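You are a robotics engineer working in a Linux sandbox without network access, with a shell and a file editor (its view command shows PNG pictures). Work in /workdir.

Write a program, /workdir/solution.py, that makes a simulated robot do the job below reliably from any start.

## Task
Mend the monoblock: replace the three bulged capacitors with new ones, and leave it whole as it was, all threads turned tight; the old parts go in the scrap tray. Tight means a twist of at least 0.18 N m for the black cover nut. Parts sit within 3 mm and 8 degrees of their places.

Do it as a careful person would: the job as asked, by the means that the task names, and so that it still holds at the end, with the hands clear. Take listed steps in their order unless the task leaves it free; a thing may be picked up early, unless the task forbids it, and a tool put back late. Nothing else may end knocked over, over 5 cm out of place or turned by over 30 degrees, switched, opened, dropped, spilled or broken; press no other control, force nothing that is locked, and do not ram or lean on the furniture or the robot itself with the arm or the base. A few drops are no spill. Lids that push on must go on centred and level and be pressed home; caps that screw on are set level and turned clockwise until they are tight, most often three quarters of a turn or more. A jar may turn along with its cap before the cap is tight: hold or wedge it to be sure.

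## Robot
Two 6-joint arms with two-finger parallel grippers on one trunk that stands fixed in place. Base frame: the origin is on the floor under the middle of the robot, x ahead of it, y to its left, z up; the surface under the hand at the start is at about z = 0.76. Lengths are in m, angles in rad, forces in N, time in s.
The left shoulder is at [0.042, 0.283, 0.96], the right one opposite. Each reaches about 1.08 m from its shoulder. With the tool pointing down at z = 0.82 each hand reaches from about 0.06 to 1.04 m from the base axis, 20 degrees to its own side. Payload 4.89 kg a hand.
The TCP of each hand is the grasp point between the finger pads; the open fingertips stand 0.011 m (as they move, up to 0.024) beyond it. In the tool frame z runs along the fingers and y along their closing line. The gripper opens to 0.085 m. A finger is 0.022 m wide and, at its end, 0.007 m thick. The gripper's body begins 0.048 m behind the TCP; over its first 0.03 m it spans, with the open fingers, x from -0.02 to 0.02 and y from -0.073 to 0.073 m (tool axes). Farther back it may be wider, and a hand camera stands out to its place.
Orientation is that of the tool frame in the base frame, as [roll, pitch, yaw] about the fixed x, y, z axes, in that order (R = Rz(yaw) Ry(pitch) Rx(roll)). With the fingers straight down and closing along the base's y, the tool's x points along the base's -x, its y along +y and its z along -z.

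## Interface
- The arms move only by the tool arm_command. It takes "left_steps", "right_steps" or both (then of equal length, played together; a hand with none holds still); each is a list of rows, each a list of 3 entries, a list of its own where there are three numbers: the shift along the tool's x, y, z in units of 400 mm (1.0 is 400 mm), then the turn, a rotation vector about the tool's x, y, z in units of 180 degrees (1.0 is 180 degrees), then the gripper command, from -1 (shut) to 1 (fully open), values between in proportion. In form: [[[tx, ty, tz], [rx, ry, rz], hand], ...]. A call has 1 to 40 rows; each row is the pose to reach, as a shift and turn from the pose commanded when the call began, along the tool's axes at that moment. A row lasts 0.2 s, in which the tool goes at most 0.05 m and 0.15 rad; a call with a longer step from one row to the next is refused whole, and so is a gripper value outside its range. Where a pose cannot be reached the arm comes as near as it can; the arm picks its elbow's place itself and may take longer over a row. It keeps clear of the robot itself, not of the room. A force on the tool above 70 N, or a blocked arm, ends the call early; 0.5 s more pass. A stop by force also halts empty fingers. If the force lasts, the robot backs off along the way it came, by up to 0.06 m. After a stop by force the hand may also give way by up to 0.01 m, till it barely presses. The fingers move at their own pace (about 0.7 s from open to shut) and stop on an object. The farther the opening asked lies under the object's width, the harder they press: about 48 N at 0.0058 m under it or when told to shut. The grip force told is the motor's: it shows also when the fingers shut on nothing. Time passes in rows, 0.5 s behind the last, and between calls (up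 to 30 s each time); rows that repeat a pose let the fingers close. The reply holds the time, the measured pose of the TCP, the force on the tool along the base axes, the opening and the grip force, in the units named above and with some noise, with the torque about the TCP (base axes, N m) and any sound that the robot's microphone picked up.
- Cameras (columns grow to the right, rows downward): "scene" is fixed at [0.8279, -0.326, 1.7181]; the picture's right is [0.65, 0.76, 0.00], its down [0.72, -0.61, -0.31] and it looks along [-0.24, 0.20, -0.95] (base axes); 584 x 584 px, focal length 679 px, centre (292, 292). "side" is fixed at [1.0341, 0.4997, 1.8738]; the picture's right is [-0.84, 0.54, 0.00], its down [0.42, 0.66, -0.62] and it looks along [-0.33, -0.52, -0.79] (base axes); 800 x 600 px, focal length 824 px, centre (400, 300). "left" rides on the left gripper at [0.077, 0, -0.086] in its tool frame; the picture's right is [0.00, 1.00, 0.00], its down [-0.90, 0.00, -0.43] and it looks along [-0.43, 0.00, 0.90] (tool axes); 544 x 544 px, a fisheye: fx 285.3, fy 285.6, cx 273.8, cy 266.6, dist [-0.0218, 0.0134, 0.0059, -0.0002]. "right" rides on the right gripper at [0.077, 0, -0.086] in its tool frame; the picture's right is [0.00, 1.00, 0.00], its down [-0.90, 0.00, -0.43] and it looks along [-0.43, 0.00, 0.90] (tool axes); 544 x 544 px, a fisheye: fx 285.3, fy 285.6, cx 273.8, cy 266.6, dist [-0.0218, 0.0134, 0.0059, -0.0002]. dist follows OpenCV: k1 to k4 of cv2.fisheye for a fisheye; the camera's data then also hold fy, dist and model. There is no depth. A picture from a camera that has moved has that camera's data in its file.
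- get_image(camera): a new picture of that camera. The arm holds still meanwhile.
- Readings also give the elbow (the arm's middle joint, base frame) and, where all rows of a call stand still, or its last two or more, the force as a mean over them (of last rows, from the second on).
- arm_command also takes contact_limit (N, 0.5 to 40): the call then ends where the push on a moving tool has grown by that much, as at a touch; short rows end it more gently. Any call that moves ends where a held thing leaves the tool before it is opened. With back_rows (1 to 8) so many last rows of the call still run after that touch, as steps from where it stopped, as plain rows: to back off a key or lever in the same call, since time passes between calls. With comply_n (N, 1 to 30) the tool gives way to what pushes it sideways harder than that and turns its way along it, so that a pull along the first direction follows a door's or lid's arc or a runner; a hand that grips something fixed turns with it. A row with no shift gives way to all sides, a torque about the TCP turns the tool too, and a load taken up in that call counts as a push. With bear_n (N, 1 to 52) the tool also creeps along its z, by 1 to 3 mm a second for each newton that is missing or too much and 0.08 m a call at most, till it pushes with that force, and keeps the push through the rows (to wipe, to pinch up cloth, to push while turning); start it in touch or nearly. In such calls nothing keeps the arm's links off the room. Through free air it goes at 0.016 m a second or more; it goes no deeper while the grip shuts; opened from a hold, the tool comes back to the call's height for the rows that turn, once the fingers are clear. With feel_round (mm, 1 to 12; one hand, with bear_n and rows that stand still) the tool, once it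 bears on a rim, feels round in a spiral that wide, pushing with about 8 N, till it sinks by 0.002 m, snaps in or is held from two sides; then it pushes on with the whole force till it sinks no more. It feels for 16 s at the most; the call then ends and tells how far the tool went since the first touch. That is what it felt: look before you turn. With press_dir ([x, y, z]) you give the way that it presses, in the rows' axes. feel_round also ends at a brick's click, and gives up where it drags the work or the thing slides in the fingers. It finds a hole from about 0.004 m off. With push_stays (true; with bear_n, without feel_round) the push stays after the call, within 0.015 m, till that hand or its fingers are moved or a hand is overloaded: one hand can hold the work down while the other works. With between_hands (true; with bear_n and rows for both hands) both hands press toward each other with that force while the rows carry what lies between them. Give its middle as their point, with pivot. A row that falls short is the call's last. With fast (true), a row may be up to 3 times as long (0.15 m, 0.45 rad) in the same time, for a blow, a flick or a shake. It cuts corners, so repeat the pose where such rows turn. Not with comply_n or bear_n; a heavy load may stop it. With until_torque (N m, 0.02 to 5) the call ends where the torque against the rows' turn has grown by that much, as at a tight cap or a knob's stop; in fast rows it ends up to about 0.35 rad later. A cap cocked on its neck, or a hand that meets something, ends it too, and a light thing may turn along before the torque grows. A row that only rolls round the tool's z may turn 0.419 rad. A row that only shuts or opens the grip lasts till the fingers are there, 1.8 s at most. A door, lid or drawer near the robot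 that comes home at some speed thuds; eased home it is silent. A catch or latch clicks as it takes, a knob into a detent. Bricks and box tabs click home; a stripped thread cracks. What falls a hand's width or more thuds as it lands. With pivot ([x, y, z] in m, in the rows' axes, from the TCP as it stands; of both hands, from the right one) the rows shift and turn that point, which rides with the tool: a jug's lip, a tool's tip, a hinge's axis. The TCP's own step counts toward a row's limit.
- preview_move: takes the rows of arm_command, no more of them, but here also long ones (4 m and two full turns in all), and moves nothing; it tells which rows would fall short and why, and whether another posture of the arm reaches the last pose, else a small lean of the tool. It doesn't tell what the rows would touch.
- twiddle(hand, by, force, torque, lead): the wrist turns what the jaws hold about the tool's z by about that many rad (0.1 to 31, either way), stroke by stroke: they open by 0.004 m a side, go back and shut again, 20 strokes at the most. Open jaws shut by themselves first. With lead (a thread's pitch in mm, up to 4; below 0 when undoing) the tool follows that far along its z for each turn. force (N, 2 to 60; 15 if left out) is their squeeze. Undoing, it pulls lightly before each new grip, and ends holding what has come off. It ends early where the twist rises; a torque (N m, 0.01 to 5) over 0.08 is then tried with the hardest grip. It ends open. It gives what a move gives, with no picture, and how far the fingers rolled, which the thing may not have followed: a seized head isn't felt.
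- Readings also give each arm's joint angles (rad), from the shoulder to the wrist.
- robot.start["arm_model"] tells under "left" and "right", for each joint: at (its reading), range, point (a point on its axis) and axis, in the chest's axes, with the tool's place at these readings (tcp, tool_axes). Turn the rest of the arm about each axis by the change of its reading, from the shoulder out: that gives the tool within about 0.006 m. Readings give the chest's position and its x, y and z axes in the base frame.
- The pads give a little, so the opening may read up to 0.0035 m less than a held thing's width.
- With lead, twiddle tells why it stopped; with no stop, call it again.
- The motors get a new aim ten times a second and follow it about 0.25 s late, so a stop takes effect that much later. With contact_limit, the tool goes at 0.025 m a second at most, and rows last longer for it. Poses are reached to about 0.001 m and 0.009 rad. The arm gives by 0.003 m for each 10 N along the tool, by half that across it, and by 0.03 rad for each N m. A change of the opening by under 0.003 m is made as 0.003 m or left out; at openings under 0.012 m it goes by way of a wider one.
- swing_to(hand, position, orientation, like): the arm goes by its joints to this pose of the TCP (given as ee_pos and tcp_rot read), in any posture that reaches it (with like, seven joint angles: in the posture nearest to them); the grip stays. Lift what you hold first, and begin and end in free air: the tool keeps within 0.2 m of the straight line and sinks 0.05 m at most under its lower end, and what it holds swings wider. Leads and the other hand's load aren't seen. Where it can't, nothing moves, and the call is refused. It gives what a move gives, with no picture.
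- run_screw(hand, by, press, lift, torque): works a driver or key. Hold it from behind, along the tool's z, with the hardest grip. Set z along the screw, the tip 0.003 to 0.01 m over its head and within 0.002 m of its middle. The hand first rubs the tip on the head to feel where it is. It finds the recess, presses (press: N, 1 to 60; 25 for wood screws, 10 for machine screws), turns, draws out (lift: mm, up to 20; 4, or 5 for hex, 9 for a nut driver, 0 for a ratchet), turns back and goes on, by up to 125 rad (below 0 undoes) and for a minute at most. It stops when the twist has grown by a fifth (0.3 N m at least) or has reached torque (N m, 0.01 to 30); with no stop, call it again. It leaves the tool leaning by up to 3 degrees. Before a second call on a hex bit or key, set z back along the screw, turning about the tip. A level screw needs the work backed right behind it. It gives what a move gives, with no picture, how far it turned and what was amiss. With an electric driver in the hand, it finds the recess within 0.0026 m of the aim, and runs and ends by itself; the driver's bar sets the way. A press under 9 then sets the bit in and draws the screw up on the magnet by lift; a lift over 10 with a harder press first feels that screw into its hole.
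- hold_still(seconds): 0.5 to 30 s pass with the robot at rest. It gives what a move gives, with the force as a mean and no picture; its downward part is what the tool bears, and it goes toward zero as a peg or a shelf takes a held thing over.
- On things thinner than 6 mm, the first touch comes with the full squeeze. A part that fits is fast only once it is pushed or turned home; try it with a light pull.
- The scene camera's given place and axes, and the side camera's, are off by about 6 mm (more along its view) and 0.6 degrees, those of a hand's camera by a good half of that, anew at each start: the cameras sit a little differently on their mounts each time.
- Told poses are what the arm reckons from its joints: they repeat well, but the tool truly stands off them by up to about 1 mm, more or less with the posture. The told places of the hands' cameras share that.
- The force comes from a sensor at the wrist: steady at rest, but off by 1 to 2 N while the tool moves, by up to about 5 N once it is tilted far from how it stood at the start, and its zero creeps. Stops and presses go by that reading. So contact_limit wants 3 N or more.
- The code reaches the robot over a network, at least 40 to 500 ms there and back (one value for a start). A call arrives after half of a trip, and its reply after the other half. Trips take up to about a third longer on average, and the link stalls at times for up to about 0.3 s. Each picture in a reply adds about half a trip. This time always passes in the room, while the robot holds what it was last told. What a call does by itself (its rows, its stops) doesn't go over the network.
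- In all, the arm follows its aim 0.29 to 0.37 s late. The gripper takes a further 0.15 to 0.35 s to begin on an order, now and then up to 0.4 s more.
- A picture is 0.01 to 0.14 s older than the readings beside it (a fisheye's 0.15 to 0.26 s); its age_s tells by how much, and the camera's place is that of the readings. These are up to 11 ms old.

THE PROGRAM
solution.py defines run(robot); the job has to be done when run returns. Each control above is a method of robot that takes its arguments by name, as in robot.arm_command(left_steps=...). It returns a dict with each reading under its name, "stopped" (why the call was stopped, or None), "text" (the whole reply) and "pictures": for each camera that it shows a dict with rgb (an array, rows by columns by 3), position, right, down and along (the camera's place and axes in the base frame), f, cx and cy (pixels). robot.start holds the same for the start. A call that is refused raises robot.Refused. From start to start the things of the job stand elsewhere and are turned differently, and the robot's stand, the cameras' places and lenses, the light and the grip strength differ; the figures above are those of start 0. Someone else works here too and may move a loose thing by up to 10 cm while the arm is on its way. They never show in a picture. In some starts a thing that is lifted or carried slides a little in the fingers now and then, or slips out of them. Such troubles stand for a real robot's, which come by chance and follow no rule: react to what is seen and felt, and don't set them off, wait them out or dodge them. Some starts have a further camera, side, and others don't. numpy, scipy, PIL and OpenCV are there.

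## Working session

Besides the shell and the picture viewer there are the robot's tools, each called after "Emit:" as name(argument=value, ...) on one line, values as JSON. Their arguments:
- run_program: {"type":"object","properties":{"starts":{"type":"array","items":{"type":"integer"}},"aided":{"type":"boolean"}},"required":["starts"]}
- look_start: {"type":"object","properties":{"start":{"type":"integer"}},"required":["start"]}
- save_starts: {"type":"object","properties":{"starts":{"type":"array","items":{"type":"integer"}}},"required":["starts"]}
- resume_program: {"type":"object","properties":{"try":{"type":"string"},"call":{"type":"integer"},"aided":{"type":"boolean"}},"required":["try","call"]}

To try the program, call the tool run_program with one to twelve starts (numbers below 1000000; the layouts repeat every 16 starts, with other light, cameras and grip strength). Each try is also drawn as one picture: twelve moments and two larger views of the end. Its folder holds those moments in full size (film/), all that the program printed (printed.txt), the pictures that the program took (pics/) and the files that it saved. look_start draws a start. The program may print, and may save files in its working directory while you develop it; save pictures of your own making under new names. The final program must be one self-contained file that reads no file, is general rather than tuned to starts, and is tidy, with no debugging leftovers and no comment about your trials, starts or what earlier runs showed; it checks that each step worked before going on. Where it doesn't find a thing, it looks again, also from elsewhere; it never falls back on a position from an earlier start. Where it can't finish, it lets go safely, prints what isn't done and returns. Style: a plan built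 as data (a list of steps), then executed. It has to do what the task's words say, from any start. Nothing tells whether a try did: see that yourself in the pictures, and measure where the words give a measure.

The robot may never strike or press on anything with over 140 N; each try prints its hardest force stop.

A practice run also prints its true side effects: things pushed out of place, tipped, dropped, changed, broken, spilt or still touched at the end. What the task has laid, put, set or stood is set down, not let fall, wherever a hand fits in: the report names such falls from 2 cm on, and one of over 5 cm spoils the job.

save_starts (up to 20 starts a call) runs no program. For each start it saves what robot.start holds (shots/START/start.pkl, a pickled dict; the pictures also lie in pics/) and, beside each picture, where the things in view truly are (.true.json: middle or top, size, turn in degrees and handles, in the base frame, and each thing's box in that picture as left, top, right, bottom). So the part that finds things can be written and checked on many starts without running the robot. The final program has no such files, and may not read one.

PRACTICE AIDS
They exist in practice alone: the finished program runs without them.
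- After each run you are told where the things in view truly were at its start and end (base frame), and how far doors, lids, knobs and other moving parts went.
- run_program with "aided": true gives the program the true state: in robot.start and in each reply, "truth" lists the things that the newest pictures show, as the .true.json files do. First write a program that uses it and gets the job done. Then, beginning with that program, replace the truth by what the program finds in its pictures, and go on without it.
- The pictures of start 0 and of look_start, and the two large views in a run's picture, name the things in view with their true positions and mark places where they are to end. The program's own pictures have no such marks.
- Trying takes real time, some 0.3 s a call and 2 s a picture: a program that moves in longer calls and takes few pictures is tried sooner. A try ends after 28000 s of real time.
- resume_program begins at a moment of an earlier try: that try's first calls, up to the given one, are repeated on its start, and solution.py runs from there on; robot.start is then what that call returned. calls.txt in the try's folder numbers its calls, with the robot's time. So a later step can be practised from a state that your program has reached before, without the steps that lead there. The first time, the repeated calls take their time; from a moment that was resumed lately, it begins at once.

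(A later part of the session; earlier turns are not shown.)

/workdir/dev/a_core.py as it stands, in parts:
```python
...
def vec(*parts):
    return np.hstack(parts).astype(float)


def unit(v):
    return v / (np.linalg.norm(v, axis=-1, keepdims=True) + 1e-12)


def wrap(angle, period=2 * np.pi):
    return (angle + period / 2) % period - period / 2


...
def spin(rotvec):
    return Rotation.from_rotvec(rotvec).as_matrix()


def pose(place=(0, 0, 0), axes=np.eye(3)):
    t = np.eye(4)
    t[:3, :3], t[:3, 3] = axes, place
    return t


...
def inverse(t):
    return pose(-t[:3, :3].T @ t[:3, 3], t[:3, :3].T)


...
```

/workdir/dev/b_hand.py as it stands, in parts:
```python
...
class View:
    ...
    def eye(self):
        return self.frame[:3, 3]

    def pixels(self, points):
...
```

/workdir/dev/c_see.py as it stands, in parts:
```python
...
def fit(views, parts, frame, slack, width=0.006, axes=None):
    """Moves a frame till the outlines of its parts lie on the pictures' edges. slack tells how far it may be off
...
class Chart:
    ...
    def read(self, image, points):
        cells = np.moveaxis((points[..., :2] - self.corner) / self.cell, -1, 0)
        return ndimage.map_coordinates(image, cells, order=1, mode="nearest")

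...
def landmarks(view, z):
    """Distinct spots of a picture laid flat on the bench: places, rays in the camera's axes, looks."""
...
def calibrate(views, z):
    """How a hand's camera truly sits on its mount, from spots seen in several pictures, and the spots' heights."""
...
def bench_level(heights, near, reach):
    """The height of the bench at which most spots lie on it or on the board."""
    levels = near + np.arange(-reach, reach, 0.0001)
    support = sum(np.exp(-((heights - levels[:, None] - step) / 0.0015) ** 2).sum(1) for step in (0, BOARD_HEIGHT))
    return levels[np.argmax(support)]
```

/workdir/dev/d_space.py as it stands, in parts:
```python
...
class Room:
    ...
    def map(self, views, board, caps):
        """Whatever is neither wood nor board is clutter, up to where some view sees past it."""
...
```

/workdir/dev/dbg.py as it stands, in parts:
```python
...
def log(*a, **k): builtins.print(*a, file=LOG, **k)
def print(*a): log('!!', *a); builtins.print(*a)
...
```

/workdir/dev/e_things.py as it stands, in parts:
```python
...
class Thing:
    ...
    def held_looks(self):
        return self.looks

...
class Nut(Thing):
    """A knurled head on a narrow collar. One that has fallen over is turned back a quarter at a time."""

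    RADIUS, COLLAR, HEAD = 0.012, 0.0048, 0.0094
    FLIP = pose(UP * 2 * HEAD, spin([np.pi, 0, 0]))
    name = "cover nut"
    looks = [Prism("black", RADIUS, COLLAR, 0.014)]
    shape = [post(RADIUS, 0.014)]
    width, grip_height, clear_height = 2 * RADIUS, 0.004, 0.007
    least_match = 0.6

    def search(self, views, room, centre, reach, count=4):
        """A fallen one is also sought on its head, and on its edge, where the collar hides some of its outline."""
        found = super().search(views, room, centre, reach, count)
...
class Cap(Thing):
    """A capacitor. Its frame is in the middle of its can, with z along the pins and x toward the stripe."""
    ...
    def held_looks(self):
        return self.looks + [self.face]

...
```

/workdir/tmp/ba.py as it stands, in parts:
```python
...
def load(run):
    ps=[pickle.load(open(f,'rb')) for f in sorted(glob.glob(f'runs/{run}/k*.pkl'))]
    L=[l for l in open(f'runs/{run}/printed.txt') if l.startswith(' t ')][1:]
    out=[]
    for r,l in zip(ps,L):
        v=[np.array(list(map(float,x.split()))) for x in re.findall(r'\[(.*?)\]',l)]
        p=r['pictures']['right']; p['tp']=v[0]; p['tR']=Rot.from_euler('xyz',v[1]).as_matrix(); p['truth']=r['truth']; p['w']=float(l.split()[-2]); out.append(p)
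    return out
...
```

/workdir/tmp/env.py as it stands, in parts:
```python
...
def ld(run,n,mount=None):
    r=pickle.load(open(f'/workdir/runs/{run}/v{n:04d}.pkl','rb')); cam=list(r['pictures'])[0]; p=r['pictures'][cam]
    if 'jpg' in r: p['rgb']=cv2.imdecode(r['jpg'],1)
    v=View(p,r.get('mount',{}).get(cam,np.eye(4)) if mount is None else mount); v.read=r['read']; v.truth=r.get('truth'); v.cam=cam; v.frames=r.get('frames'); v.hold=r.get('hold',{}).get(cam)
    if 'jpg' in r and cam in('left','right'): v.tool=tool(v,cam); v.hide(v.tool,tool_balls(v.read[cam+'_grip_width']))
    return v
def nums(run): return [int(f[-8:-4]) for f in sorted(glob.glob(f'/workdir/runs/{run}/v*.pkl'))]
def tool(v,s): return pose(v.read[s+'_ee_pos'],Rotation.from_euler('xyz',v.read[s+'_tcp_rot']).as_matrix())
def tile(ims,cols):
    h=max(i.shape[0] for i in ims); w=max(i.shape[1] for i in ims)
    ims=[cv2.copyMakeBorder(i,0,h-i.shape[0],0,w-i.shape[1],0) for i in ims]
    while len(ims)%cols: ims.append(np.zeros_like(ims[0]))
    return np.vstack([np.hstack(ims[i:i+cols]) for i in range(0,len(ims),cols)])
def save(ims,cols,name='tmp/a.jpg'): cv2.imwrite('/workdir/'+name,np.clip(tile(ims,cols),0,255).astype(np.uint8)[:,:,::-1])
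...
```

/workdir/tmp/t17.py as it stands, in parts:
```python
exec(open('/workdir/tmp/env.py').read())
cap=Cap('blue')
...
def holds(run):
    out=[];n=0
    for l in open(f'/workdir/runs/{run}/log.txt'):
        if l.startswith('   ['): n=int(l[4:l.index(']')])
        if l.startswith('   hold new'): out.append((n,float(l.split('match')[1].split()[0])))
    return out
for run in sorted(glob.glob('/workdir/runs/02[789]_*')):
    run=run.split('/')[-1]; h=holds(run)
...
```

View /workdir/tmp/a.jpg

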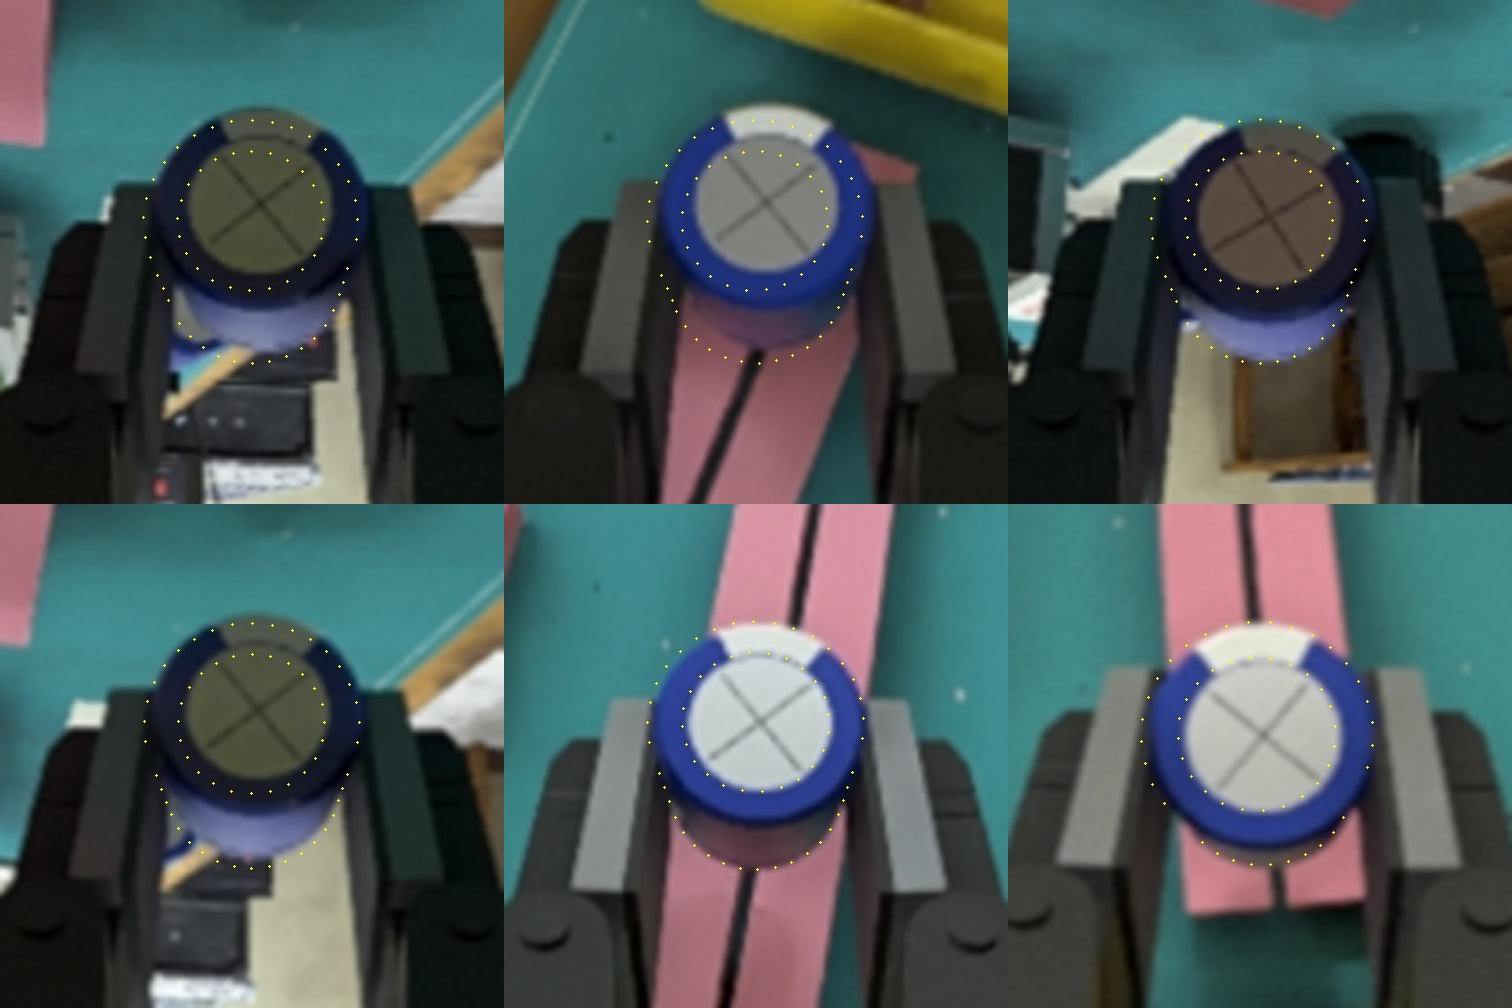

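```bash
cd /workdir; sed -n 150,220p dev/c_see.py; cat > tmp/t18.py <<'EOF'
exec(open('/workdir/tmp/env.py').read())
def holds(run,w):
    out=[];n=0
    for l in open(f'/workdir/runs/{run}/log.txt'):
        if l.startswith('   ['): n=int(l[4:l.index(']')])
        if l.startswith('   hold '+w): out.append((n,float(l.split('match')[1].split()[0])))
    return out
for run in sorted(glob.glob('/workdir/runs/02[789]_*')):
    run=run.split('/')[-1]; s=run
    for w,th in (('new',Cap('blue')),('cover nut',Nut(pose()))):
        R={'left':[],'right':[]}
        for n,m in holds(run,w)[:14]:
            v=ld(run,n); f,mm=fit([v],th.held_looks(),v.tool@v.hold[1],(0.003,0.0015,0.0015,0.003,0.04,0.003),0.006,v.tool[:3,:3])
            R[v.cam].append((1000*((inverse(v.tool)@f)[1,3]-v.hold[1][1,3]),m,mm))
        r=np.array(R['right'])
        if len(r): s+=' | %s n%d dy %.2f sd %.2f match %.2f -> %.2f (min %.2f)'%(w[:5],len(r),np.median(r[:,0]),r[:,0].std(),np.median(r[:,1]),np.median(r[:,2]),r[:,2].min())
    print(s)
EOF
python3 tmp/t18.py; grep -n "GOOD_MATCH =" dev/*.py
```

```text
    for yaw in yaws:
        away = outline_distance(block(flat_pose(0, 0, 0, yaw), *half[:2], 0, rounding=part.radius or 0), offsets)
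        inside, around = away < 0, (away > cell) & (away < cell + rim)
        likeness = cv2.filter2D(evidence, -1, inside / inside.sum() - 0.8 * around / around.sum(), borderType=cv2.BORDER_CONSTANT)
        score, turn = np.maximum(score, likeness), np.where(likeness > score, yaw, turn)
    score *= allowed(chart.plane(level))
    peaks = np.argwhere((score == ndimage.maximum_filter(score, int(2.4 * half[:2].min() / cell))) & (score > 0.08))
    peaks = sorted(map(tuple, peaks), key=lambda peak: -score[peak])[:count]
    return [flat_pose(*chart.place(peak, level), turn[peak]) for peak in peaks]


def landmarks(view, z):
    """Distinct spots of a picture laid flat on the bench: places, rays in the camera's axes, looks."""
    chart = Chart(view.eye + view.frame[:3, 2] * 0.08, 0.26, 0.0008)
    plane = chart.plane(z)
    flat = view.sample(view.rgb.mean(2).astype(np.uint8), plane)
    mask = cv2.erode(view.sample(view.usable, plane), np.ones((9, 9), np.uint8))
    spots, looks = cv2.SIFT_create(1500, contrastThreshold=0.012).detectAndCompute(flat, mask)
    if len(spots) < 10:
        return None
    places = chart.place([spot.pt[::-1] for spot in spots], z)
    return places, unit((places - view.eye) @ view.frame[:3, :3]), looks, np.array([(s.angle, s.size) for s in spots])


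def calibrate(views, z):
    """How a hand's camera truly sits on its mount, from spots seen in several pictures, and the spots' heights."""
    found = [(view, marks) for view in views if (marks := landmarks(view, z))]
    pairs = []
    for k, (one, a) in enumerate(found):
        for other, b in found[:k]:
            near = cv2.BFMatcher().knnMatch(a[2], b[2], k=2)
            i, j = np.array([(m.queryIdx, m.trainIdx) for m, n in near if m.distance < 0.8 * n.distance], int).reshape(-1, 2).T
            good = ((np.linalg.norm(a[0][i] - b[0][j], axis=1) < 0.05) & (a[3][i, 1] < 12)
                    & (np.abs(wrap(a[3][i, 0] - b[3][j, 0], 360)) < 20))
            pairs.append((one.told, other.told, a[1][i[good]], b[1][j[good]]))
    if sum(len(pair[2]) for pair in pairs) < 80:
        raise Trouble("the hand's camera shows too little to be calibrated")

    def rays(x):
        mount = pose(x[:3], spin(x[3:]))
        for one, other, a, b in pairs:
            one, other = one @ mount, other @ mount
            yield one[:3, 3], other[:3, 3] - one[:3, 3], a @ one[:3, :3].T, b @ other[:3, :3].T

    def misses(x):
        parts = [x[:3] * 100, x[3:] * 50]
        for _, base, a, b in rays(x):
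            na, nb = np.cross(base, a), np.cross(base, b)
            parts.append(285 * (na * b).sum(1) / np.sqrt((na ** 2).sum(1) + (nb ** 2).sum(1)))
        return np.concatenate(parts)

    x = least_squares(misses, np.zeros(6), loss="soft_l1", f_scale=0.5, x_scale=1e-3).x
    x = least_squares(misses, x, loss="cauchy", f_scale=0.3, x_scale=1e-3).x
    heights = []
    for eye, base, a, b in rays(x):
        normal = np.cross(a, b)
        good = (np.linalg.norm(normal, axis=1) > 0.25) & (np.abs(unit(normal) @ base) < 0.0006)
        depth = (np.cross(base, b) * normal).sum(1) / ((normal ** 2).sum(1) + 1e-12)
        heights.append((eye[2] + a[:, 2] * depth)[good])
    return pose(x[:3], spin(x[3:])), np.concatenate(heights)


def bench_level(heights, near, reach):
    """The height of the bench at which most spots lie on it or on the board."""
    levels = near + np.arange(-reach, reach, 0.0001)
    support = sum(np.exp(-((heights - levels[:, None] - step) / 0.0015) ** 2).sum(1) for step in (0, BOARD_HEIGHT))
    return levels[np.argmax(support)]
027_start32 | new n14 dy 0.12 sd 0.12 match 0.62 -> 0.64 (min 0.20) | cover n2 dy 0.02 sd 0.20 match 0.89 -> 0.91 (min 0.87)
027_start33 | new n12 dy 0.52 sd 0.19 match 0.58 -> 0.65 (min 0.39) | cover n2 dy 0.21 sd 0.15 match 0.88 -> 0.89 (min 0.82)
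027_start35 | new n10 dy 0.31 sd 0.13 match 0.61 -> 0.67 (min 0.24) | cover n2 dy 0.31 sd 0.08 match 0.87 -> 0.91 (min 0.89)
027_start36 | new n12 dy 0.41 sd 0.19 match 0.53 -> 0.61 (min 0.33) | cover n2 dy 0.34 sd 0.19 match 0.83 -> 0.87 (min 0.84)
027_start37 | new n14 dy 0.09 sd 0.19 match 0.61 -> 0.65 (min 0.45) | cover n2 dy 0.18 sd 0.09 match 0.91 -> 0.88 (min 0.88)
027_start40 | new n12 dy 0.47 sd 0.22 match 0.64 -> 0.63 (min 0.41) | cover n3 dy 0.31 sd 0.20 match 0.83 -> 0.84 (min 0.80)
027_start41 | new n12 dy 0.38 sd 0.35 match 0.39 -> 0.62 (min 0.31) | cover n1 dy 0.67 sd 0.00 match 0.73 -> 0.82 (min 0.82)
027_start43 | cover n2 dy 0.46 sd 0.07 match 0.74 -> 0.89 (min 0.84)
027_start46 | new n14 dy 0.14 sd 0.26 match 0.55 -> 0.59 (min 0.42) | cover n2 dy 0.17 sd 0.03 match 0.83 -> 0.86 (min 0.85)
027_start47 | new n11 dy 0.38 sd 0.17 match 0.49 -> 0.54 (min 0.37) | cover n1 dy 0.35 sd 0.00 match 0.79 -> 0.83 (min 0.83)
028_start38 | new n9 dy 0.38 sd 0.15 match 0.40 -> 0.54 (min 0.44) | cover n1 dy 0.27 sd 0.00 match 0.65 -> 0.84 (min 0.84)
028_start39 | new n12 dy 0.64 sd 0.31 match 0.29 -> 0.50 (min 0.41) | cover n2 dy 0.40 sd 0.03 match 0.64 -> 0.85 (min 0.83)
028_start42 | new n10 dy 0.21 sd 0.25 match 0.55 -> 0.56 (min 0.34) | cover n2 dy 0.24 sd 0.01 match 0.91 -> 0.90 (min 0.88)
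028_start43 | new n10 dy 0.51 sd 0.22 match 0.41 -> 0.56 (min 0.25) | cover n4 dy 0.59 sd 0.31 match 0.77 -> 0.90 (min 0.81)
028_start44 | cover n2 dy 0.31 sd 0.04 match 0.35 -> 0.38 (min 0.37)
028_start45 | new n10 dy 0.39 sd 0.27 match 0.51 -> 0.63 (min 0.49) | cover n2 dy 0.42 sd 0.35 match 0.70 -> 0.82 (min 0.80)
028_start46 | new n14 dy 0.19 sd 0.22 match 0.55 -> 0.58 (min 0.41) | cover n6 dy 0.15 sd 0.09 match 0.86 -> 0.91 (min 0.84)
028_start50 | new n12 dy 0.21 sd 0.27 match 0.57 -> 0.59 (min 0.45) | cover n2 dy 0.06 sd 0.27 match 0.82 -> 0.88 (min 0.84)
028_start57 | new n12 dy 0.33 sd 0.17 match 0.47 -> 0.63 (min 0.34) | cover n2 dy 0.33 sd 0.14 match 0.83 -> 0.93 (min 0.90)
028_start59 | new n7 dy 0.27 sd 0.08 match 0.43 -> 0.62 (min 0.46) | cover n2 dy 0.37 sd 0.14 match 0.71 -> 0.86 (min 0.78)
029_start38 | new n14 dy 0.19 sd 0.17 match 0.42 -> 0.53 (min 0.40) | cover n2 dy 0.17 sd 0.06 match 0.75 -> 0.85 (min 0.84)
029_start43 | new n14 dy 1.38 sd 0.26 match 0.20 -> 0.53 (min 0.47) | cover n4 dy 1.25 sd 0.16 match 0.57 -> 0.92 (min 0.90)
029_start44 | new n14 dy 0.33 sd 0.27 match 0.42 -> 0.52 (min 0.41) | cover n2 dy 0.17 sd 0.01 match 0.79 -> 0.86 (min 0.78)
029_start46 | new n14 dy 0.32 sd 0.22 match 0.45 -> 0.58 (min 0.50) | cover n5 dy 0.46 sd 0.07 match 0.76 -> 0.89 (min 0.87)
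029_start48 | new n11 dy 0.60 sd 0.12 match 0.66 -> 0.66 (min 0.24) | cover n2 dy 0.68 sd 0.08 match 0.83 -> 0.82 (min 0.74)
029_start49 | new n12 dy 0.38 sd 0.17 match 0.63 -> 0.65 (min 0.44) | cover n2 dy 0.34 sd 0.06 match 0.92 -> 0.92 (min 0.91)
029_start51 | new n14 dy 0.01 sd 0.21 match 0.45 -> 0.49 (min 0.34) | cover n2 dy 0.22 sd 0.16 match 0.79 -> 0.85 (min 0.81)
029_start52 | new n12 dy 0.34 sd 0.14 match 0.50 -> 0.67 (min 0.26) | cover n3 dy 0.42 sd 0.21 match 0.70 -> 0.87 (min 0.86)
029_start53 | new n14 dy 0.35 sd 0.24 match 0.43 -> 0.57 (min 0.27) | cover n2 dy 0.31 sd 0.24 match 0.77 -> 0.85 (min 0.76)
029_start59 | new n13 dy 0.47 sd 0.20 match 0.48 -> 0.67 (min 0.22) | cover n4 dy 0.30 sd 0.21 match 0.76 -> 0.91 (min 0.51)
dev/a_core.py:14:GOOD_MATCH = 0.3
```

```bash
cd /workdir; cat > tmp/t19.py <<'EOF'
exec(open('/workdir/tmp/env.py').read())
for run in sys.argv[1:]:
    ns=nums(run); vs=[ld(run,n,np.eye(4)) for n in ns if 4<n<=38]; late=pickle.load(open(f'/workdir/runs/{run}/v{ns[30]:04d}.pkl','rb'))
    print(run, [ (n,f[2,3].round(4)) for n,f in late['frames'][:4]])
    for side in ('left','right'):
        V=[v for v in vs if v.cam==side]; m,h=calibrate(V,0.765)
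        print(' ',side,len(V),(m[:3,3]*1000).round(2),np.degrees(Rotation.from_matrix(m[:3,:3]).as_rotvec()).round(2),'used',(late['mount'][side][:3,3]*1000).round(2),len(h),'level %.4f'%bench_level(h,0.76,0.006),unit(np.mean([v.told[2,:3] for v in V],0)))
EOF
python3 tmp/t19.py 027_start43 028_start43 029_start43 029_start59; sed -n '/^def fingers_down/,/^$/p' dev/a_core.py
```

```text
027_start43 [('job board', np.float64(0.7599)), ('scrap tray', np.float64(0.7741)), ('chassis', np.float64(0.7739)), ('cover', np.float64(0.8039))]
  left 8 [ 2.91 -0.17  1.63] [ 0.02 -0.3  -0.1 ] used [ 2.91 -0.84  3.08] 779 level 0.7618 [-0.0004  0.4186 -0.9082]
  right 8 [ 0.59 -3.86 -1.72] [-0.04  0.23 -0.49] used [ 0.6  -3.19 -3.18] 667 level 0.7586 [ 0.0001  0.4183 -0.9083]
028_start43 [('job board', np.float64(0.7607)), ('scrap tray', np.float64(0.7748)), ('chassis', np.float64(0.7746)), ('cover', np.float64(0.8046))]
  left 8 [1.87 0.73 1.34] [ 0.2  -0.2   0.08] used [1.87 0.   2.93] 685 level 0.7626 [-0.001  0.419 -0.908]
  right 8 [ 0.5  -4.03 -2.14] [-0.08  0.29 -0.48] used [ 0.5  -3.31 -3.73] 731 level 0.7592 [ 0.0008  0.417  -0.9089]
029_start43 [('job board', np.float64(0.7607)), ('scrap tray', np.float64(0.7745)), ('chassis', np.float64(0.775)), ('cover', np.float64(0.805))]
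  left 8 [ 2.51 -0.15  1.4 ] [ 0.08 -0.27  0.04] used [ 2.52 -0.45  2.09] 768 level 0.7616 [ 0.0002  0.4191 -0.9079]
  right 8 [ 1.46 -5.12 -3.52] [-0.37  0.12 -0.55] used [ 1.46 -4.82 -4.21] 605 level 0.7601 [ 0.      0.4174 -0.9087]
029_start59 [('job board', np.float64(0.7598)), ('scrap tray', np.float64(0.7729)), ('chassis', np.float64(0.7725)), ('cover', np.float64(0.8025))]
  left 8 [-0.84 -0.08 -4.65] [ 0.03 -0.27 -0.05] used [-0.84 -0.16 -4.47] 959 level 0.7605 [-0.0011  0.4167 -0.9091]
  right 8 [1.98 1.81 1.9 ] [-0.06  0.04 -0.04] used [1.98 1.89 1.72] 1421 level 0.7601 [-0.0006  0.4183 -0.9083]
def fingers_down(yaw=0.0, tilt=0.0, cant=0.0):
    """Tool axes. At yaw 0 the camera is on the robot's side; a tilt above 0 leans the wrist away from the
    camera's side, about the closing line; cant leans the closing line itself."""
    return spin(UP * yaw) @ np.diag([-1.0, 1.0, -1.0]) @ spin([cant, 0, 0]) @ spin([0, tilt, 0])
```

```bash
cd /workdir; cat > tmp/t20.py <<'EOF'
exec(open('/workdir/tmp/env.py').read())
ims=[]
for run,side in (('029_start43','right'),('029_start48','left')):
    ns=nums(run); V=[v for v in (ld(run,n,np.eye(4)) for n in ns if 4<n<=38) if v.cam==side]
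    m=np.median([v.rgb for v in V],0); print([v.read[side+'_grip_width'] for v in V], V[0].focal, V[0].centre, V[0].dist)
    ims.append(cv2.resize(m[280:544,20:530]**0.7*5.3,None,fx=2.8,fy=2.8,interpolation=cv2.INTER_CUBIC))
save(ims,1)
EOF
python3 tmp/t20.py
```

```text
[0.0851, 0.0851, 0.0851, 0.0851, 0.0851, 0.0851, 0.0851, 0.0851] [285.3 285.6] [273.8 266.6] [-0.0218  0.0134  0.0059 -0.0002  0.    ]
[0.0853, 0.0853, 0.0853, 0.0853, 0.0853, 0.0853, 0.0853, 0.0853] [285.3 285.6] [273.8 266.6] [-0.0218  0.0134  0.0059 -0.0002  0.    ]
```

View /workdir/tmp/a.jpg

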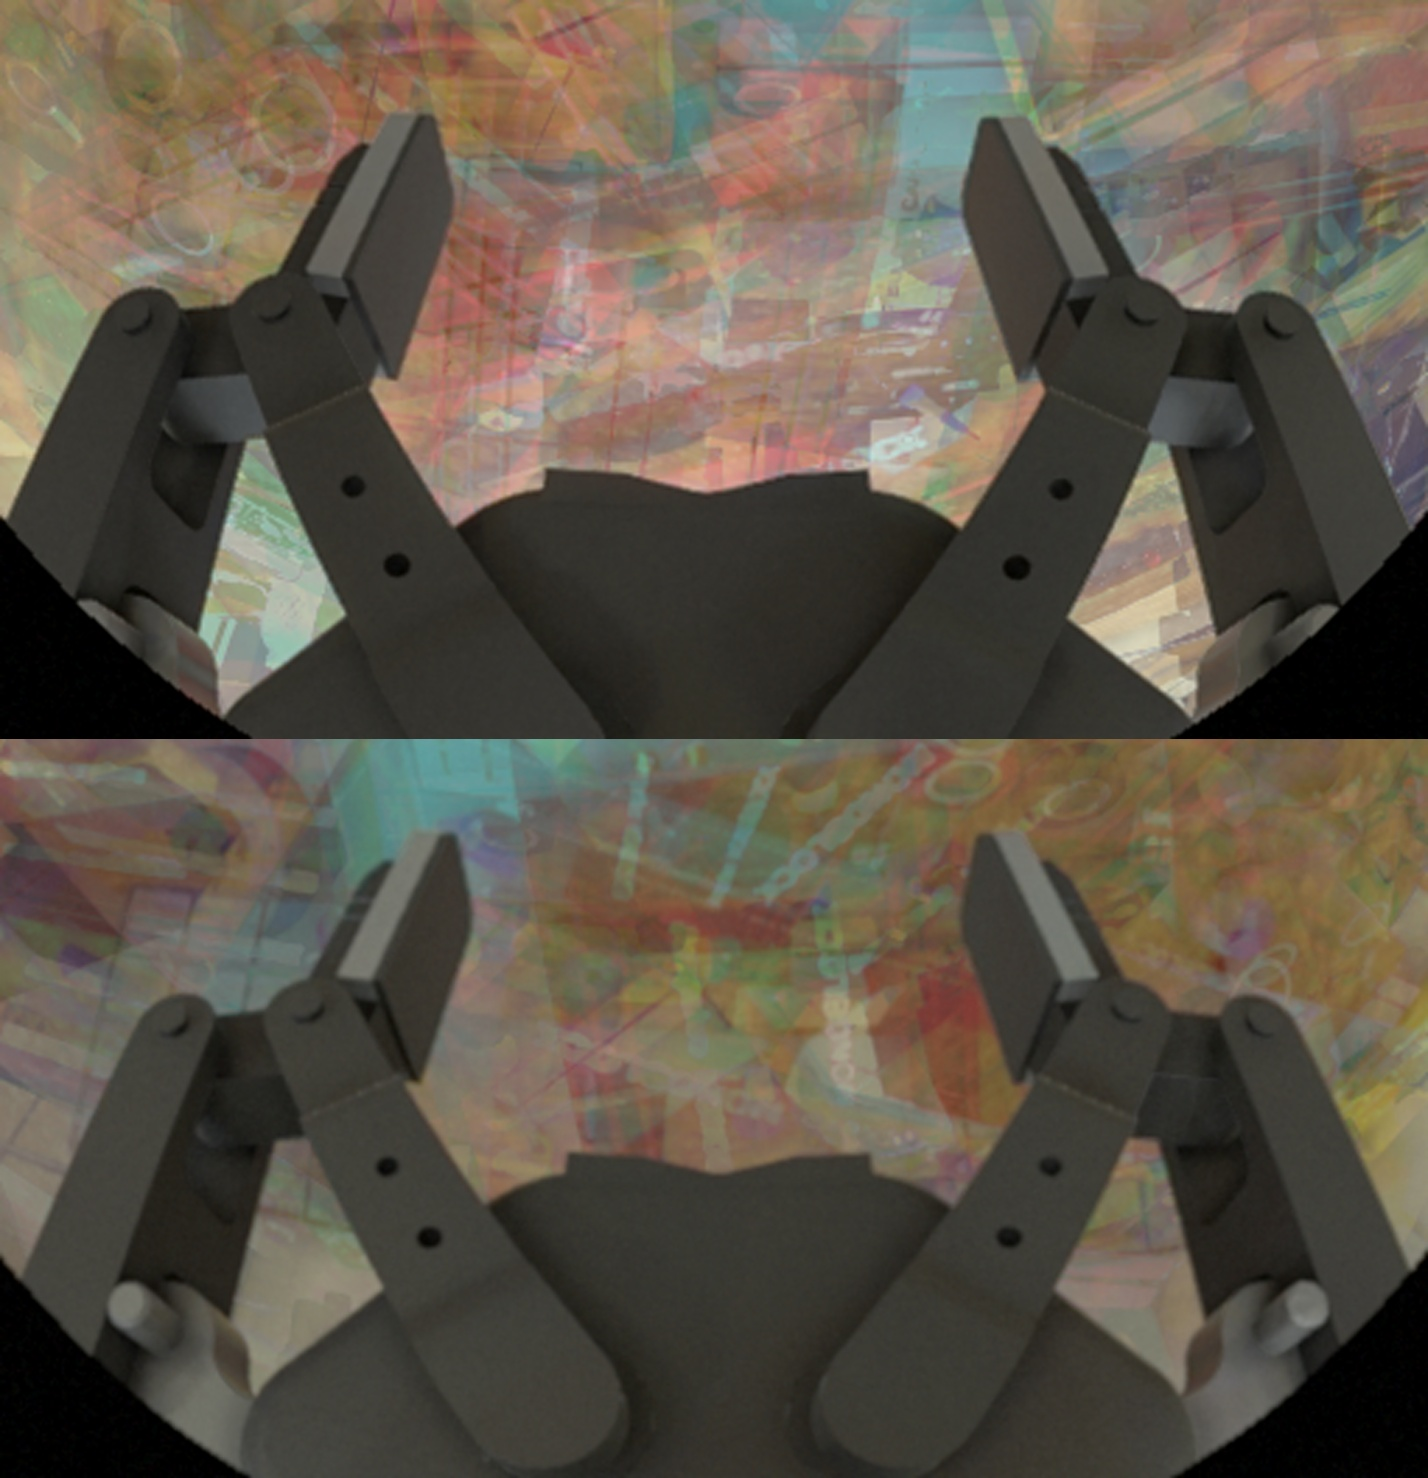

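```bash
cd /workdir; nproc; cat > tmp/t21.py <<'EOF'
exec(open('/workdir/tmp/env.py').read())
cv2.setNumThreads(1)
from multiprocessing import Pool
def pairs_of(views,z):
    found = [(view, marks) for view in views if (marks := landmarks(view, z))]
    pairs = []
    for k, (one, a) in enumerate(found):
        for other, b in found[:k]:
            near = cv2.BFMatcher().knnMatch(a[2], b[2], k=2)
            i, j = np.array([(m.queryIdx, m.trainIdx) for m, n in near if m.distance < 0.8 * n.distance], int).reshape(-1, 2).T
            good = ((np.linalg.norm(a[0][i] - b[0][j], axis=1) < 0.05) & (a[3][i, 1] < 12)
                    & (np.abs(wrap(a[3][i, 0] - b[3][j, 0], 360)) < 20))
            pairs.append((one.told, other.told, a[1][i[good]], b[1][j[good]]))
    return pairs
def one(run):
    out=[]
    ns=nums(run)
    if len(ns)<32 or ns[0]>4: return out
    late=pickle.load(open(f'/workdir/runs/{run}/v{ns[30]:04d}.pkl','rb'))
    for side in ('left','right'):
        V=[v for v in (ld(run,n,np.eye(4)) for n in ns if 4<n<=38) if v.cam==side]
        if len(V)!=8: continue
        m,h=calibrate(V,0.765); v=V[0]
        out.append(dict(run=run,side=side,mount=m,used=late['mount'][side],level=bench_level(h,0.76,0.006),pairs=pairs_of(V,0.765),grey=np.array([u.rgb.mean(2) for u in V]).astype(np.float16)[:,400:544],camera=np.mean([inverse(u.tool)@u.told for u in V],0),focal=v.focal,centre=v.centre,dist=v.dist,w=v.read[side+'_grip_width']))
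    return out
runs=[r.split('/')[-1] for r in sorted(glob.glob('/workdir/runs/02[01789]_*'))]
with Pool(os.cpu_count()) as p: R=sum(p.map(one,runs,1),[])
pickle.dump(R,open('/workdir/tmp/cal.pkl','wb')); print(len(R)); print(set((tuple(r['focal']),tuple(r['centre']),tuple(r['dist'])) for r in R)); print(np.mean([r['camera'] for r in R],0), np.std([r['camera'] for r in R],0))
EOF
OMP_NUM_THREADS=1 python3 tmp/t21.py
```

```text
2
104
{((np.float64(285.3), np.float64(285.6)), (np.float64(273.8), np.float64(266.6)), (np.float64(-0.0218), np.float64(0.0134), np.float64(0.0059), np.float64(-0.0002), np.float64(0.0)))}
[[ 0.     -0.9027 -0.4303  0.0768]
 [ 1.     -0.      0.      0.0001]
 [-0.     -0.4303  0.9027 -0.0863]
 [ 0.      0.      0.      1.    ]] [[0.001  0.0002 0.0004 0.0009]
 [0.     0.0009 0.0006 0.0002]
 [0.0006 0.0004 0.0002 0.0003]
 [0.     0.     0.     0.    ]]
```

```bash
cd /workdir; cat > tmp/t22.py <<'EOF'
exec(open('/workdir/tmp/env.py').read())
R=pickle.load(open('/workdir/tmp/cal.pkl','rb'))
for r in R:
    v=[v for v in (ld(r['run'],n,np.eye(4)) for n in nums(r['run'])[:4]) if v.cam==r['side']][0]
    r['cam0']=inverse(v.tool)@v.told
print(np.std([r['cam0'][:3,3] for r in R],0), np.std([(r['cam0']-r['camera'])[:3,3] for r in R],0), np.mean([r['cam0'][:3,3] for r in R],0))
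def proj(r,m,P): v.frame=r['cam0']@m; return v.pixels(P)
def H(p): return np.array([(p[4],s*p[k],p[k+1]) for k in (0,2) for s in (-1,1)])
r=[r for r in R if r['run']=='029_start48' and r['side']=='left'][0]
uv=np.array([(387,1167-739),(1050,1166-739),(429,1238-739),(1008,1238-739)])/2.8+[20,280]
p=least_squares(lambda p:(proj(r,r['mount'],H(vec(p,0.0195)))-uv).ravel(),[0.03,-0.05,0.025,-0.06]).x; p=vec(p,0.0195); print(p)
for r in R:
    g=np.zeros((544,544),np.float32); g[400:]=np.median(r['grey'].astype(np.float32),0); g=np.log(g+5)
    resp=cv2.GaussianBlur(cv2.morphologyEx(cv2.GaussianBlur(g,(0,0),1),cv2.MORPH_BLACKHAT,cv2.getStructuringElement(cv2.MORPH_ELLIPSE,(15,15))),(0,0),2.5)
    out=[];st=[]
    for u,w in proj(r,r['mount'],H(p)).round().astype(int):
        win=resp[w-10:w+11,u-10:u+11]; wt=np.maximum(win-0.6*win.max(),0); out.append(np.array(ndimage.center_of_mass(wt))[::-1]+[u-10,w-10]); st.append(win.max())
    r['uv']=np.array(out); r['st']=min(st)
print('strength',np.percentile([r['st'] for r in R],[0,5,50,100]))
for key in ('mount','used'):
  for free in (0,1):
    s=least_squares(lambda q:np.concatenate([(proj(r,r[key],H(q if free else vec(q[:4],0.0195)))-r['uv']).ravel() for r in R]),p,loss='soft_l1',x_scale=1e-3)
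    print(key,free,(s.x*1000).round(2),s.fun.reshape(-1,8).mean(0),s.fun.reshape(-1,8).std(0))
pickle.dump(R,open('/workdir/tmp/cal.pkl','wb'))
EOF
python3 tmp/t22.py
```

```text
[0.0009 0.0002 0.0004] [0.0002 0.0002 0.0002] [ 0.0768  0.0003 -0.0863]
[ 0.0294 -0.0586  0.0238 -0.0652  0.0195]
strength [0.5326 0.5834 0.7448 0.9244]
mount 0 [ 29.49 -58.44  23.87 -64.97  19.5 ] [-2.4091 -0.5061 -2.1159  0.3291 -2.7012 -0.5882 -2.3649  0.3925] [1.6051 1.7545 1.4685 1.8245 1.767  1.878  1.5823 1.9847]
mount 1 [ 32.52 -55.58  26.31 -62.78  13.73] [-2.2951 -0.4961 -1.7336  0.2329 -2.5161 -0.5407 -1.9896  0.3246] [1.4728 1.768  1.1804 1.7177 1.5798 1.875  1.2854 1.8715]
used 0 [ 29.49 -58.41  23.87 -64.95  19.5 ] [-2.3838 -0.5734 -2.1581  0.2724 -2.6738 -0.6397 -2.4134  0.3522] [1.905  3.7958 1.7614 3.8148 1.986  4.1996 1.8047 4.2614]
used 1 [ 32.87 -55.22  26.6  -62.5   13.06] [-2.2572 -0.5433 -1.7338  0.1832 -2.4923 -0.5893 -1.9719  0.2733] [1.6946 3.489  1.5045 3.4132 1.7345 3.8376 1.5437 3.8098]
```

```bash
cd /workdir; cat > tmp/t23.py <<'EOF'
exec(open('/workdir/tmp/env.py').read())
R=pickle.load(open('/workdir/tmp/cal.pkl','rb')); v=ld('029_start48',6)
def proj(r,m,P): v.frame=r['cam0']@m; return v.pixels(P)
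def H(p): return np.array([(p[4],s*p[k],p[k+1]) for k in (0,2) for s in (-1,1)])
P=H(vec(29.49,-58.44,23.87,-64.97,19.5)/1000)
def X(m): return vec(m[:3,3]*1000,np.degrees(Rotation.from_matrix(m[:3,:3]).as_rotvec()))
def M(x): return pose(x[:3],spin(x[3:]))
def solve(r,w):
    def rays(x):
        mount = M(x)
        for one, other, a, b in r['pairs']:
            one, other = one @ mount, other @ mount
            yield one[:3, 3], other[:3, 3] - one[:3, 3], a @ one[:3, :3].T, b @ other[:3, :3].T
    def misses(x):
        parts = [x[:3] * 100, x[3:] * 50, np.tile((proj(r,M(x),P)-r['uv']).ravel(),w)]
        for _, base, a, b in rays(x):
            na, nb = np.cross(base, a), np.cross(base, b)
            parts.append(285 * (na * b).sum(1) / np.sqrt((na ** 2).sum(1) + (nb ** 2).sum(1)))
        return np.concatenate(parts)
    x = least_squares(misses, vec(r['mount'][:3,3],np.radians(X(r['mount'])[3:])), loss="soft_l1", f_scale=0.5, x_scale=1e-3).x
    heights = []
    for eye, base, a, b in rays(x):
        normal = np.cross(a, b)
        good = (np.linalg.norm(normal, axis=1) > 0.25) & (np.abs(unit(normal) @ base) < 0.0006)
        depth = (np.cross(base, b) * normal).sum(1) / ((normal ** 2).sum(1) + 1e-12)
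        heights.append((eye[2] + a[:, 2] * depth)[good])
    return M(x),bench_level(np.concatenate(heights),0.76,0.006),sum(map(len,heights))
if __name__=='__main__':
  for side in ('left','right'):
    S=[r for r in R if r['side']==side]
    res=np.array([(proj(r,r['mount'],P)-r['uv']).ravel() for r in S]); print(side,'res',res.mean(0),res.std(0))
    A=np.array([X(r['mount']) for r in S]); print(' cal mean',A.mean(0),'sd',A.std(0),'level',np.mean([r['level'] for r in S]),np.std([r['level'] for r in S]))
    F=[least_squares(lambda x:vec((proj(r,M(x),P)-r['uv']).ravel()/0.1,x[3:]/0.004),np.zeros(6),x_scale=1e-3) for r in S]
    B=np.array([X(M(f.x)) for f in F]); print(' holes only mean',B.mean(0),'sd',B.std(0),'res px',np.std([f.fun[:8]*0.1 for f in F]),'diff',(B-A).mean(0),(B-A).std(0))
    for w in (30,300):
        J=[solve(r,w) for r in S]; C=np.array([X(j[0]) for j in J]); res=np.array([(proj(r,j[0],P)-r['uv']).ravel() for r,j in zip(S,J)])
        print(' joint',w,'mean',C.mean(0),'sd',C.std(0),'level %.4f %.4f'%(np.mean([j[1] for j in J]),np.std([j[1] for j in J])),'res',res.mean(0).round(2),res.std().round(2))
        for name,Y in (('cal',A),('holes',B),('joint',C)):
            d=[]
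            for s in set(r['run'][4:] for r in S):
                k=[i for i,r in enumerate(S) if r['run'][4:]==s]
                if len(k)>1: d+=list((Y[k]-Y[k].mean(0))*np.sqrt(len(k)/(len(k)-1)))
            if w==30 or name=='joint': print('   repeat',name,np.std(d,0))
EOF
python3 tmp/t23.py
```

```text
Traceback (most recent call last):
  File "/workdir/tmp/t23.py", line 2, in <module>
    R=pickle.load(open('/workdir/tmp/cal.pkl','rb')); v=ld('029_start48',6)
                                                        ~~^^^^^^^^^^^^^^^^^
  File "<string>", line 6, in ld
FileNotFoundError: [Errno 2] No such file or directory: '/workdir/runs/029_start48/v0006.pkl'
```

```bash
cd /workdir; sed -i "s/ld('029_start48',6)/ld('029_start48',nums('029_start48')[6])/" tmp/t23.py; python3 tmp/t23.py
```

```text
left res [-1.6797 -0.3384 -1.8055  0.1701 -1.8864 -0.5318 -2.0172  0.1337] [1.5346 1.7703 1.4178 1.9574 1.6976 1.9094 1.5712 2.0991]
 cal mean [ 0.135   1.2648  0.1799  0.0159 -0.0139  0.0108] sd [1.9709 2.7449 4.6166 0.2141 0.2184 0.2012] level 0.7602826923076924 0.0006450167421339877
 holes only mean [-0.3499  1.196   0.3015 -0.0719 -0.0098 -0.0369] sd [1.8902 2.6572 4.4796 0.0975 0.1811 0.1796] res px 0.061934930248268225 diff [-0.4849 -0.0688  0.1215 -0.0878  0.0041 -0.0476] [0.3927 0.4661 0.4227 0.1866 0.098  0.1023]
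 joint 30 mean [-0.36    1.2633  0.223   0.0233  0.0582  0.0189] sd [1.8514 2.6606 4.4472 0.2115 0.2111 0.2052] level 0.7602 0.0005 res [-0.08  0.23 -0.1  -0.14 -0.02  0.09 -0.05 -0.19] 0.17
   repeat cal [0.264  0.2871 0.1624 0.0509 0.0336 0.0446]
   repeat holes [0.0226 0.0119 0.0253 0.0107 0.0142 0.0112]
   repeat joint [0.0471 0.0167 0.0274 0.0106 0.0272 0.0302]
 joint 300 mean [-0.4211  1.2662  0.2338  0.0201  0.0564 -0.0469] sd [1.8477 2.6555 4.4428 0.2112 0.2109 0.2091] level 0.7602 0.0005 res [-0.06  0.13 -0.04 -0.03  0.01  0.01  0.   -0.1 ] 0.1
   repeat joint [0.0489 0.0159 0.0263 0.0114 0.0275 0.0261]
right res [-3.1582 -0.6417 -2.4068  0.5206 -3.5123 -0.6395 -2.7163  0.6564] [1.3064 1.7258 1.4574 1.6634 1.4286 1.8445 1.5147 1.8264]
 cal mean [ 0.6904 -0.4127 -0.846  -0.0596 -0.0357 -0.0771] sd [1.823  1.8048 3.7159 0.2428 0.2201 0.2488] level 0.7601730769230769 0.0004699080861907493
 holes only mean [ 0.0126 -0.5526 -1.0108 -0.0659 -0.0399 -0.0423] sd [1.7486 1.6728 3.5387 0.0825 0.2149 0.2038] res px 0.07297988832313801 diff [-0.6778 -0.1399 -0.1648 -0.0063 -0.0042  0.0348] [0.3236 0.4763 0.4454 0.2068 0.1395 0.1379]
 joint 30 mean [-0.0962 -0.5769 -0.9826 -0.0987  0.0814 -0.0437] sd [1.6665 1.7075 3.5469 0.2317 0.233  0.242 ] level 0.7601 0.0005 res [-0.12  0.17 -0.11 -0.14 -0.05  0.13  0.01 -0.14] 0.17
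   repeat cal [0.2594 0.4169 0.4119 0.0967 0.0424 0.0215]
   repeat holes [0.1176 0.0833 0.0159 0.0569 0.0502 0.0535]
   repeat joint [0.0508 0.0708 0.0551 0.0361 0.0215 0.0161]
 joint 300 mean [-0.1405 -0.5818 -0.9905 -0.0981  0.07   -0.0992] sd [1.6509 1.7057 3.5442 0.2305 0.2345 0.2381] level 0.7601 0.0005 res [-0.06  0.07 -0.08 -0.04  0.01  0.04  0.04 -0.06] 0.1
   repeat joint [0.0572 0.0631 0.0453 0.0353 0.0218 0.0215]
```

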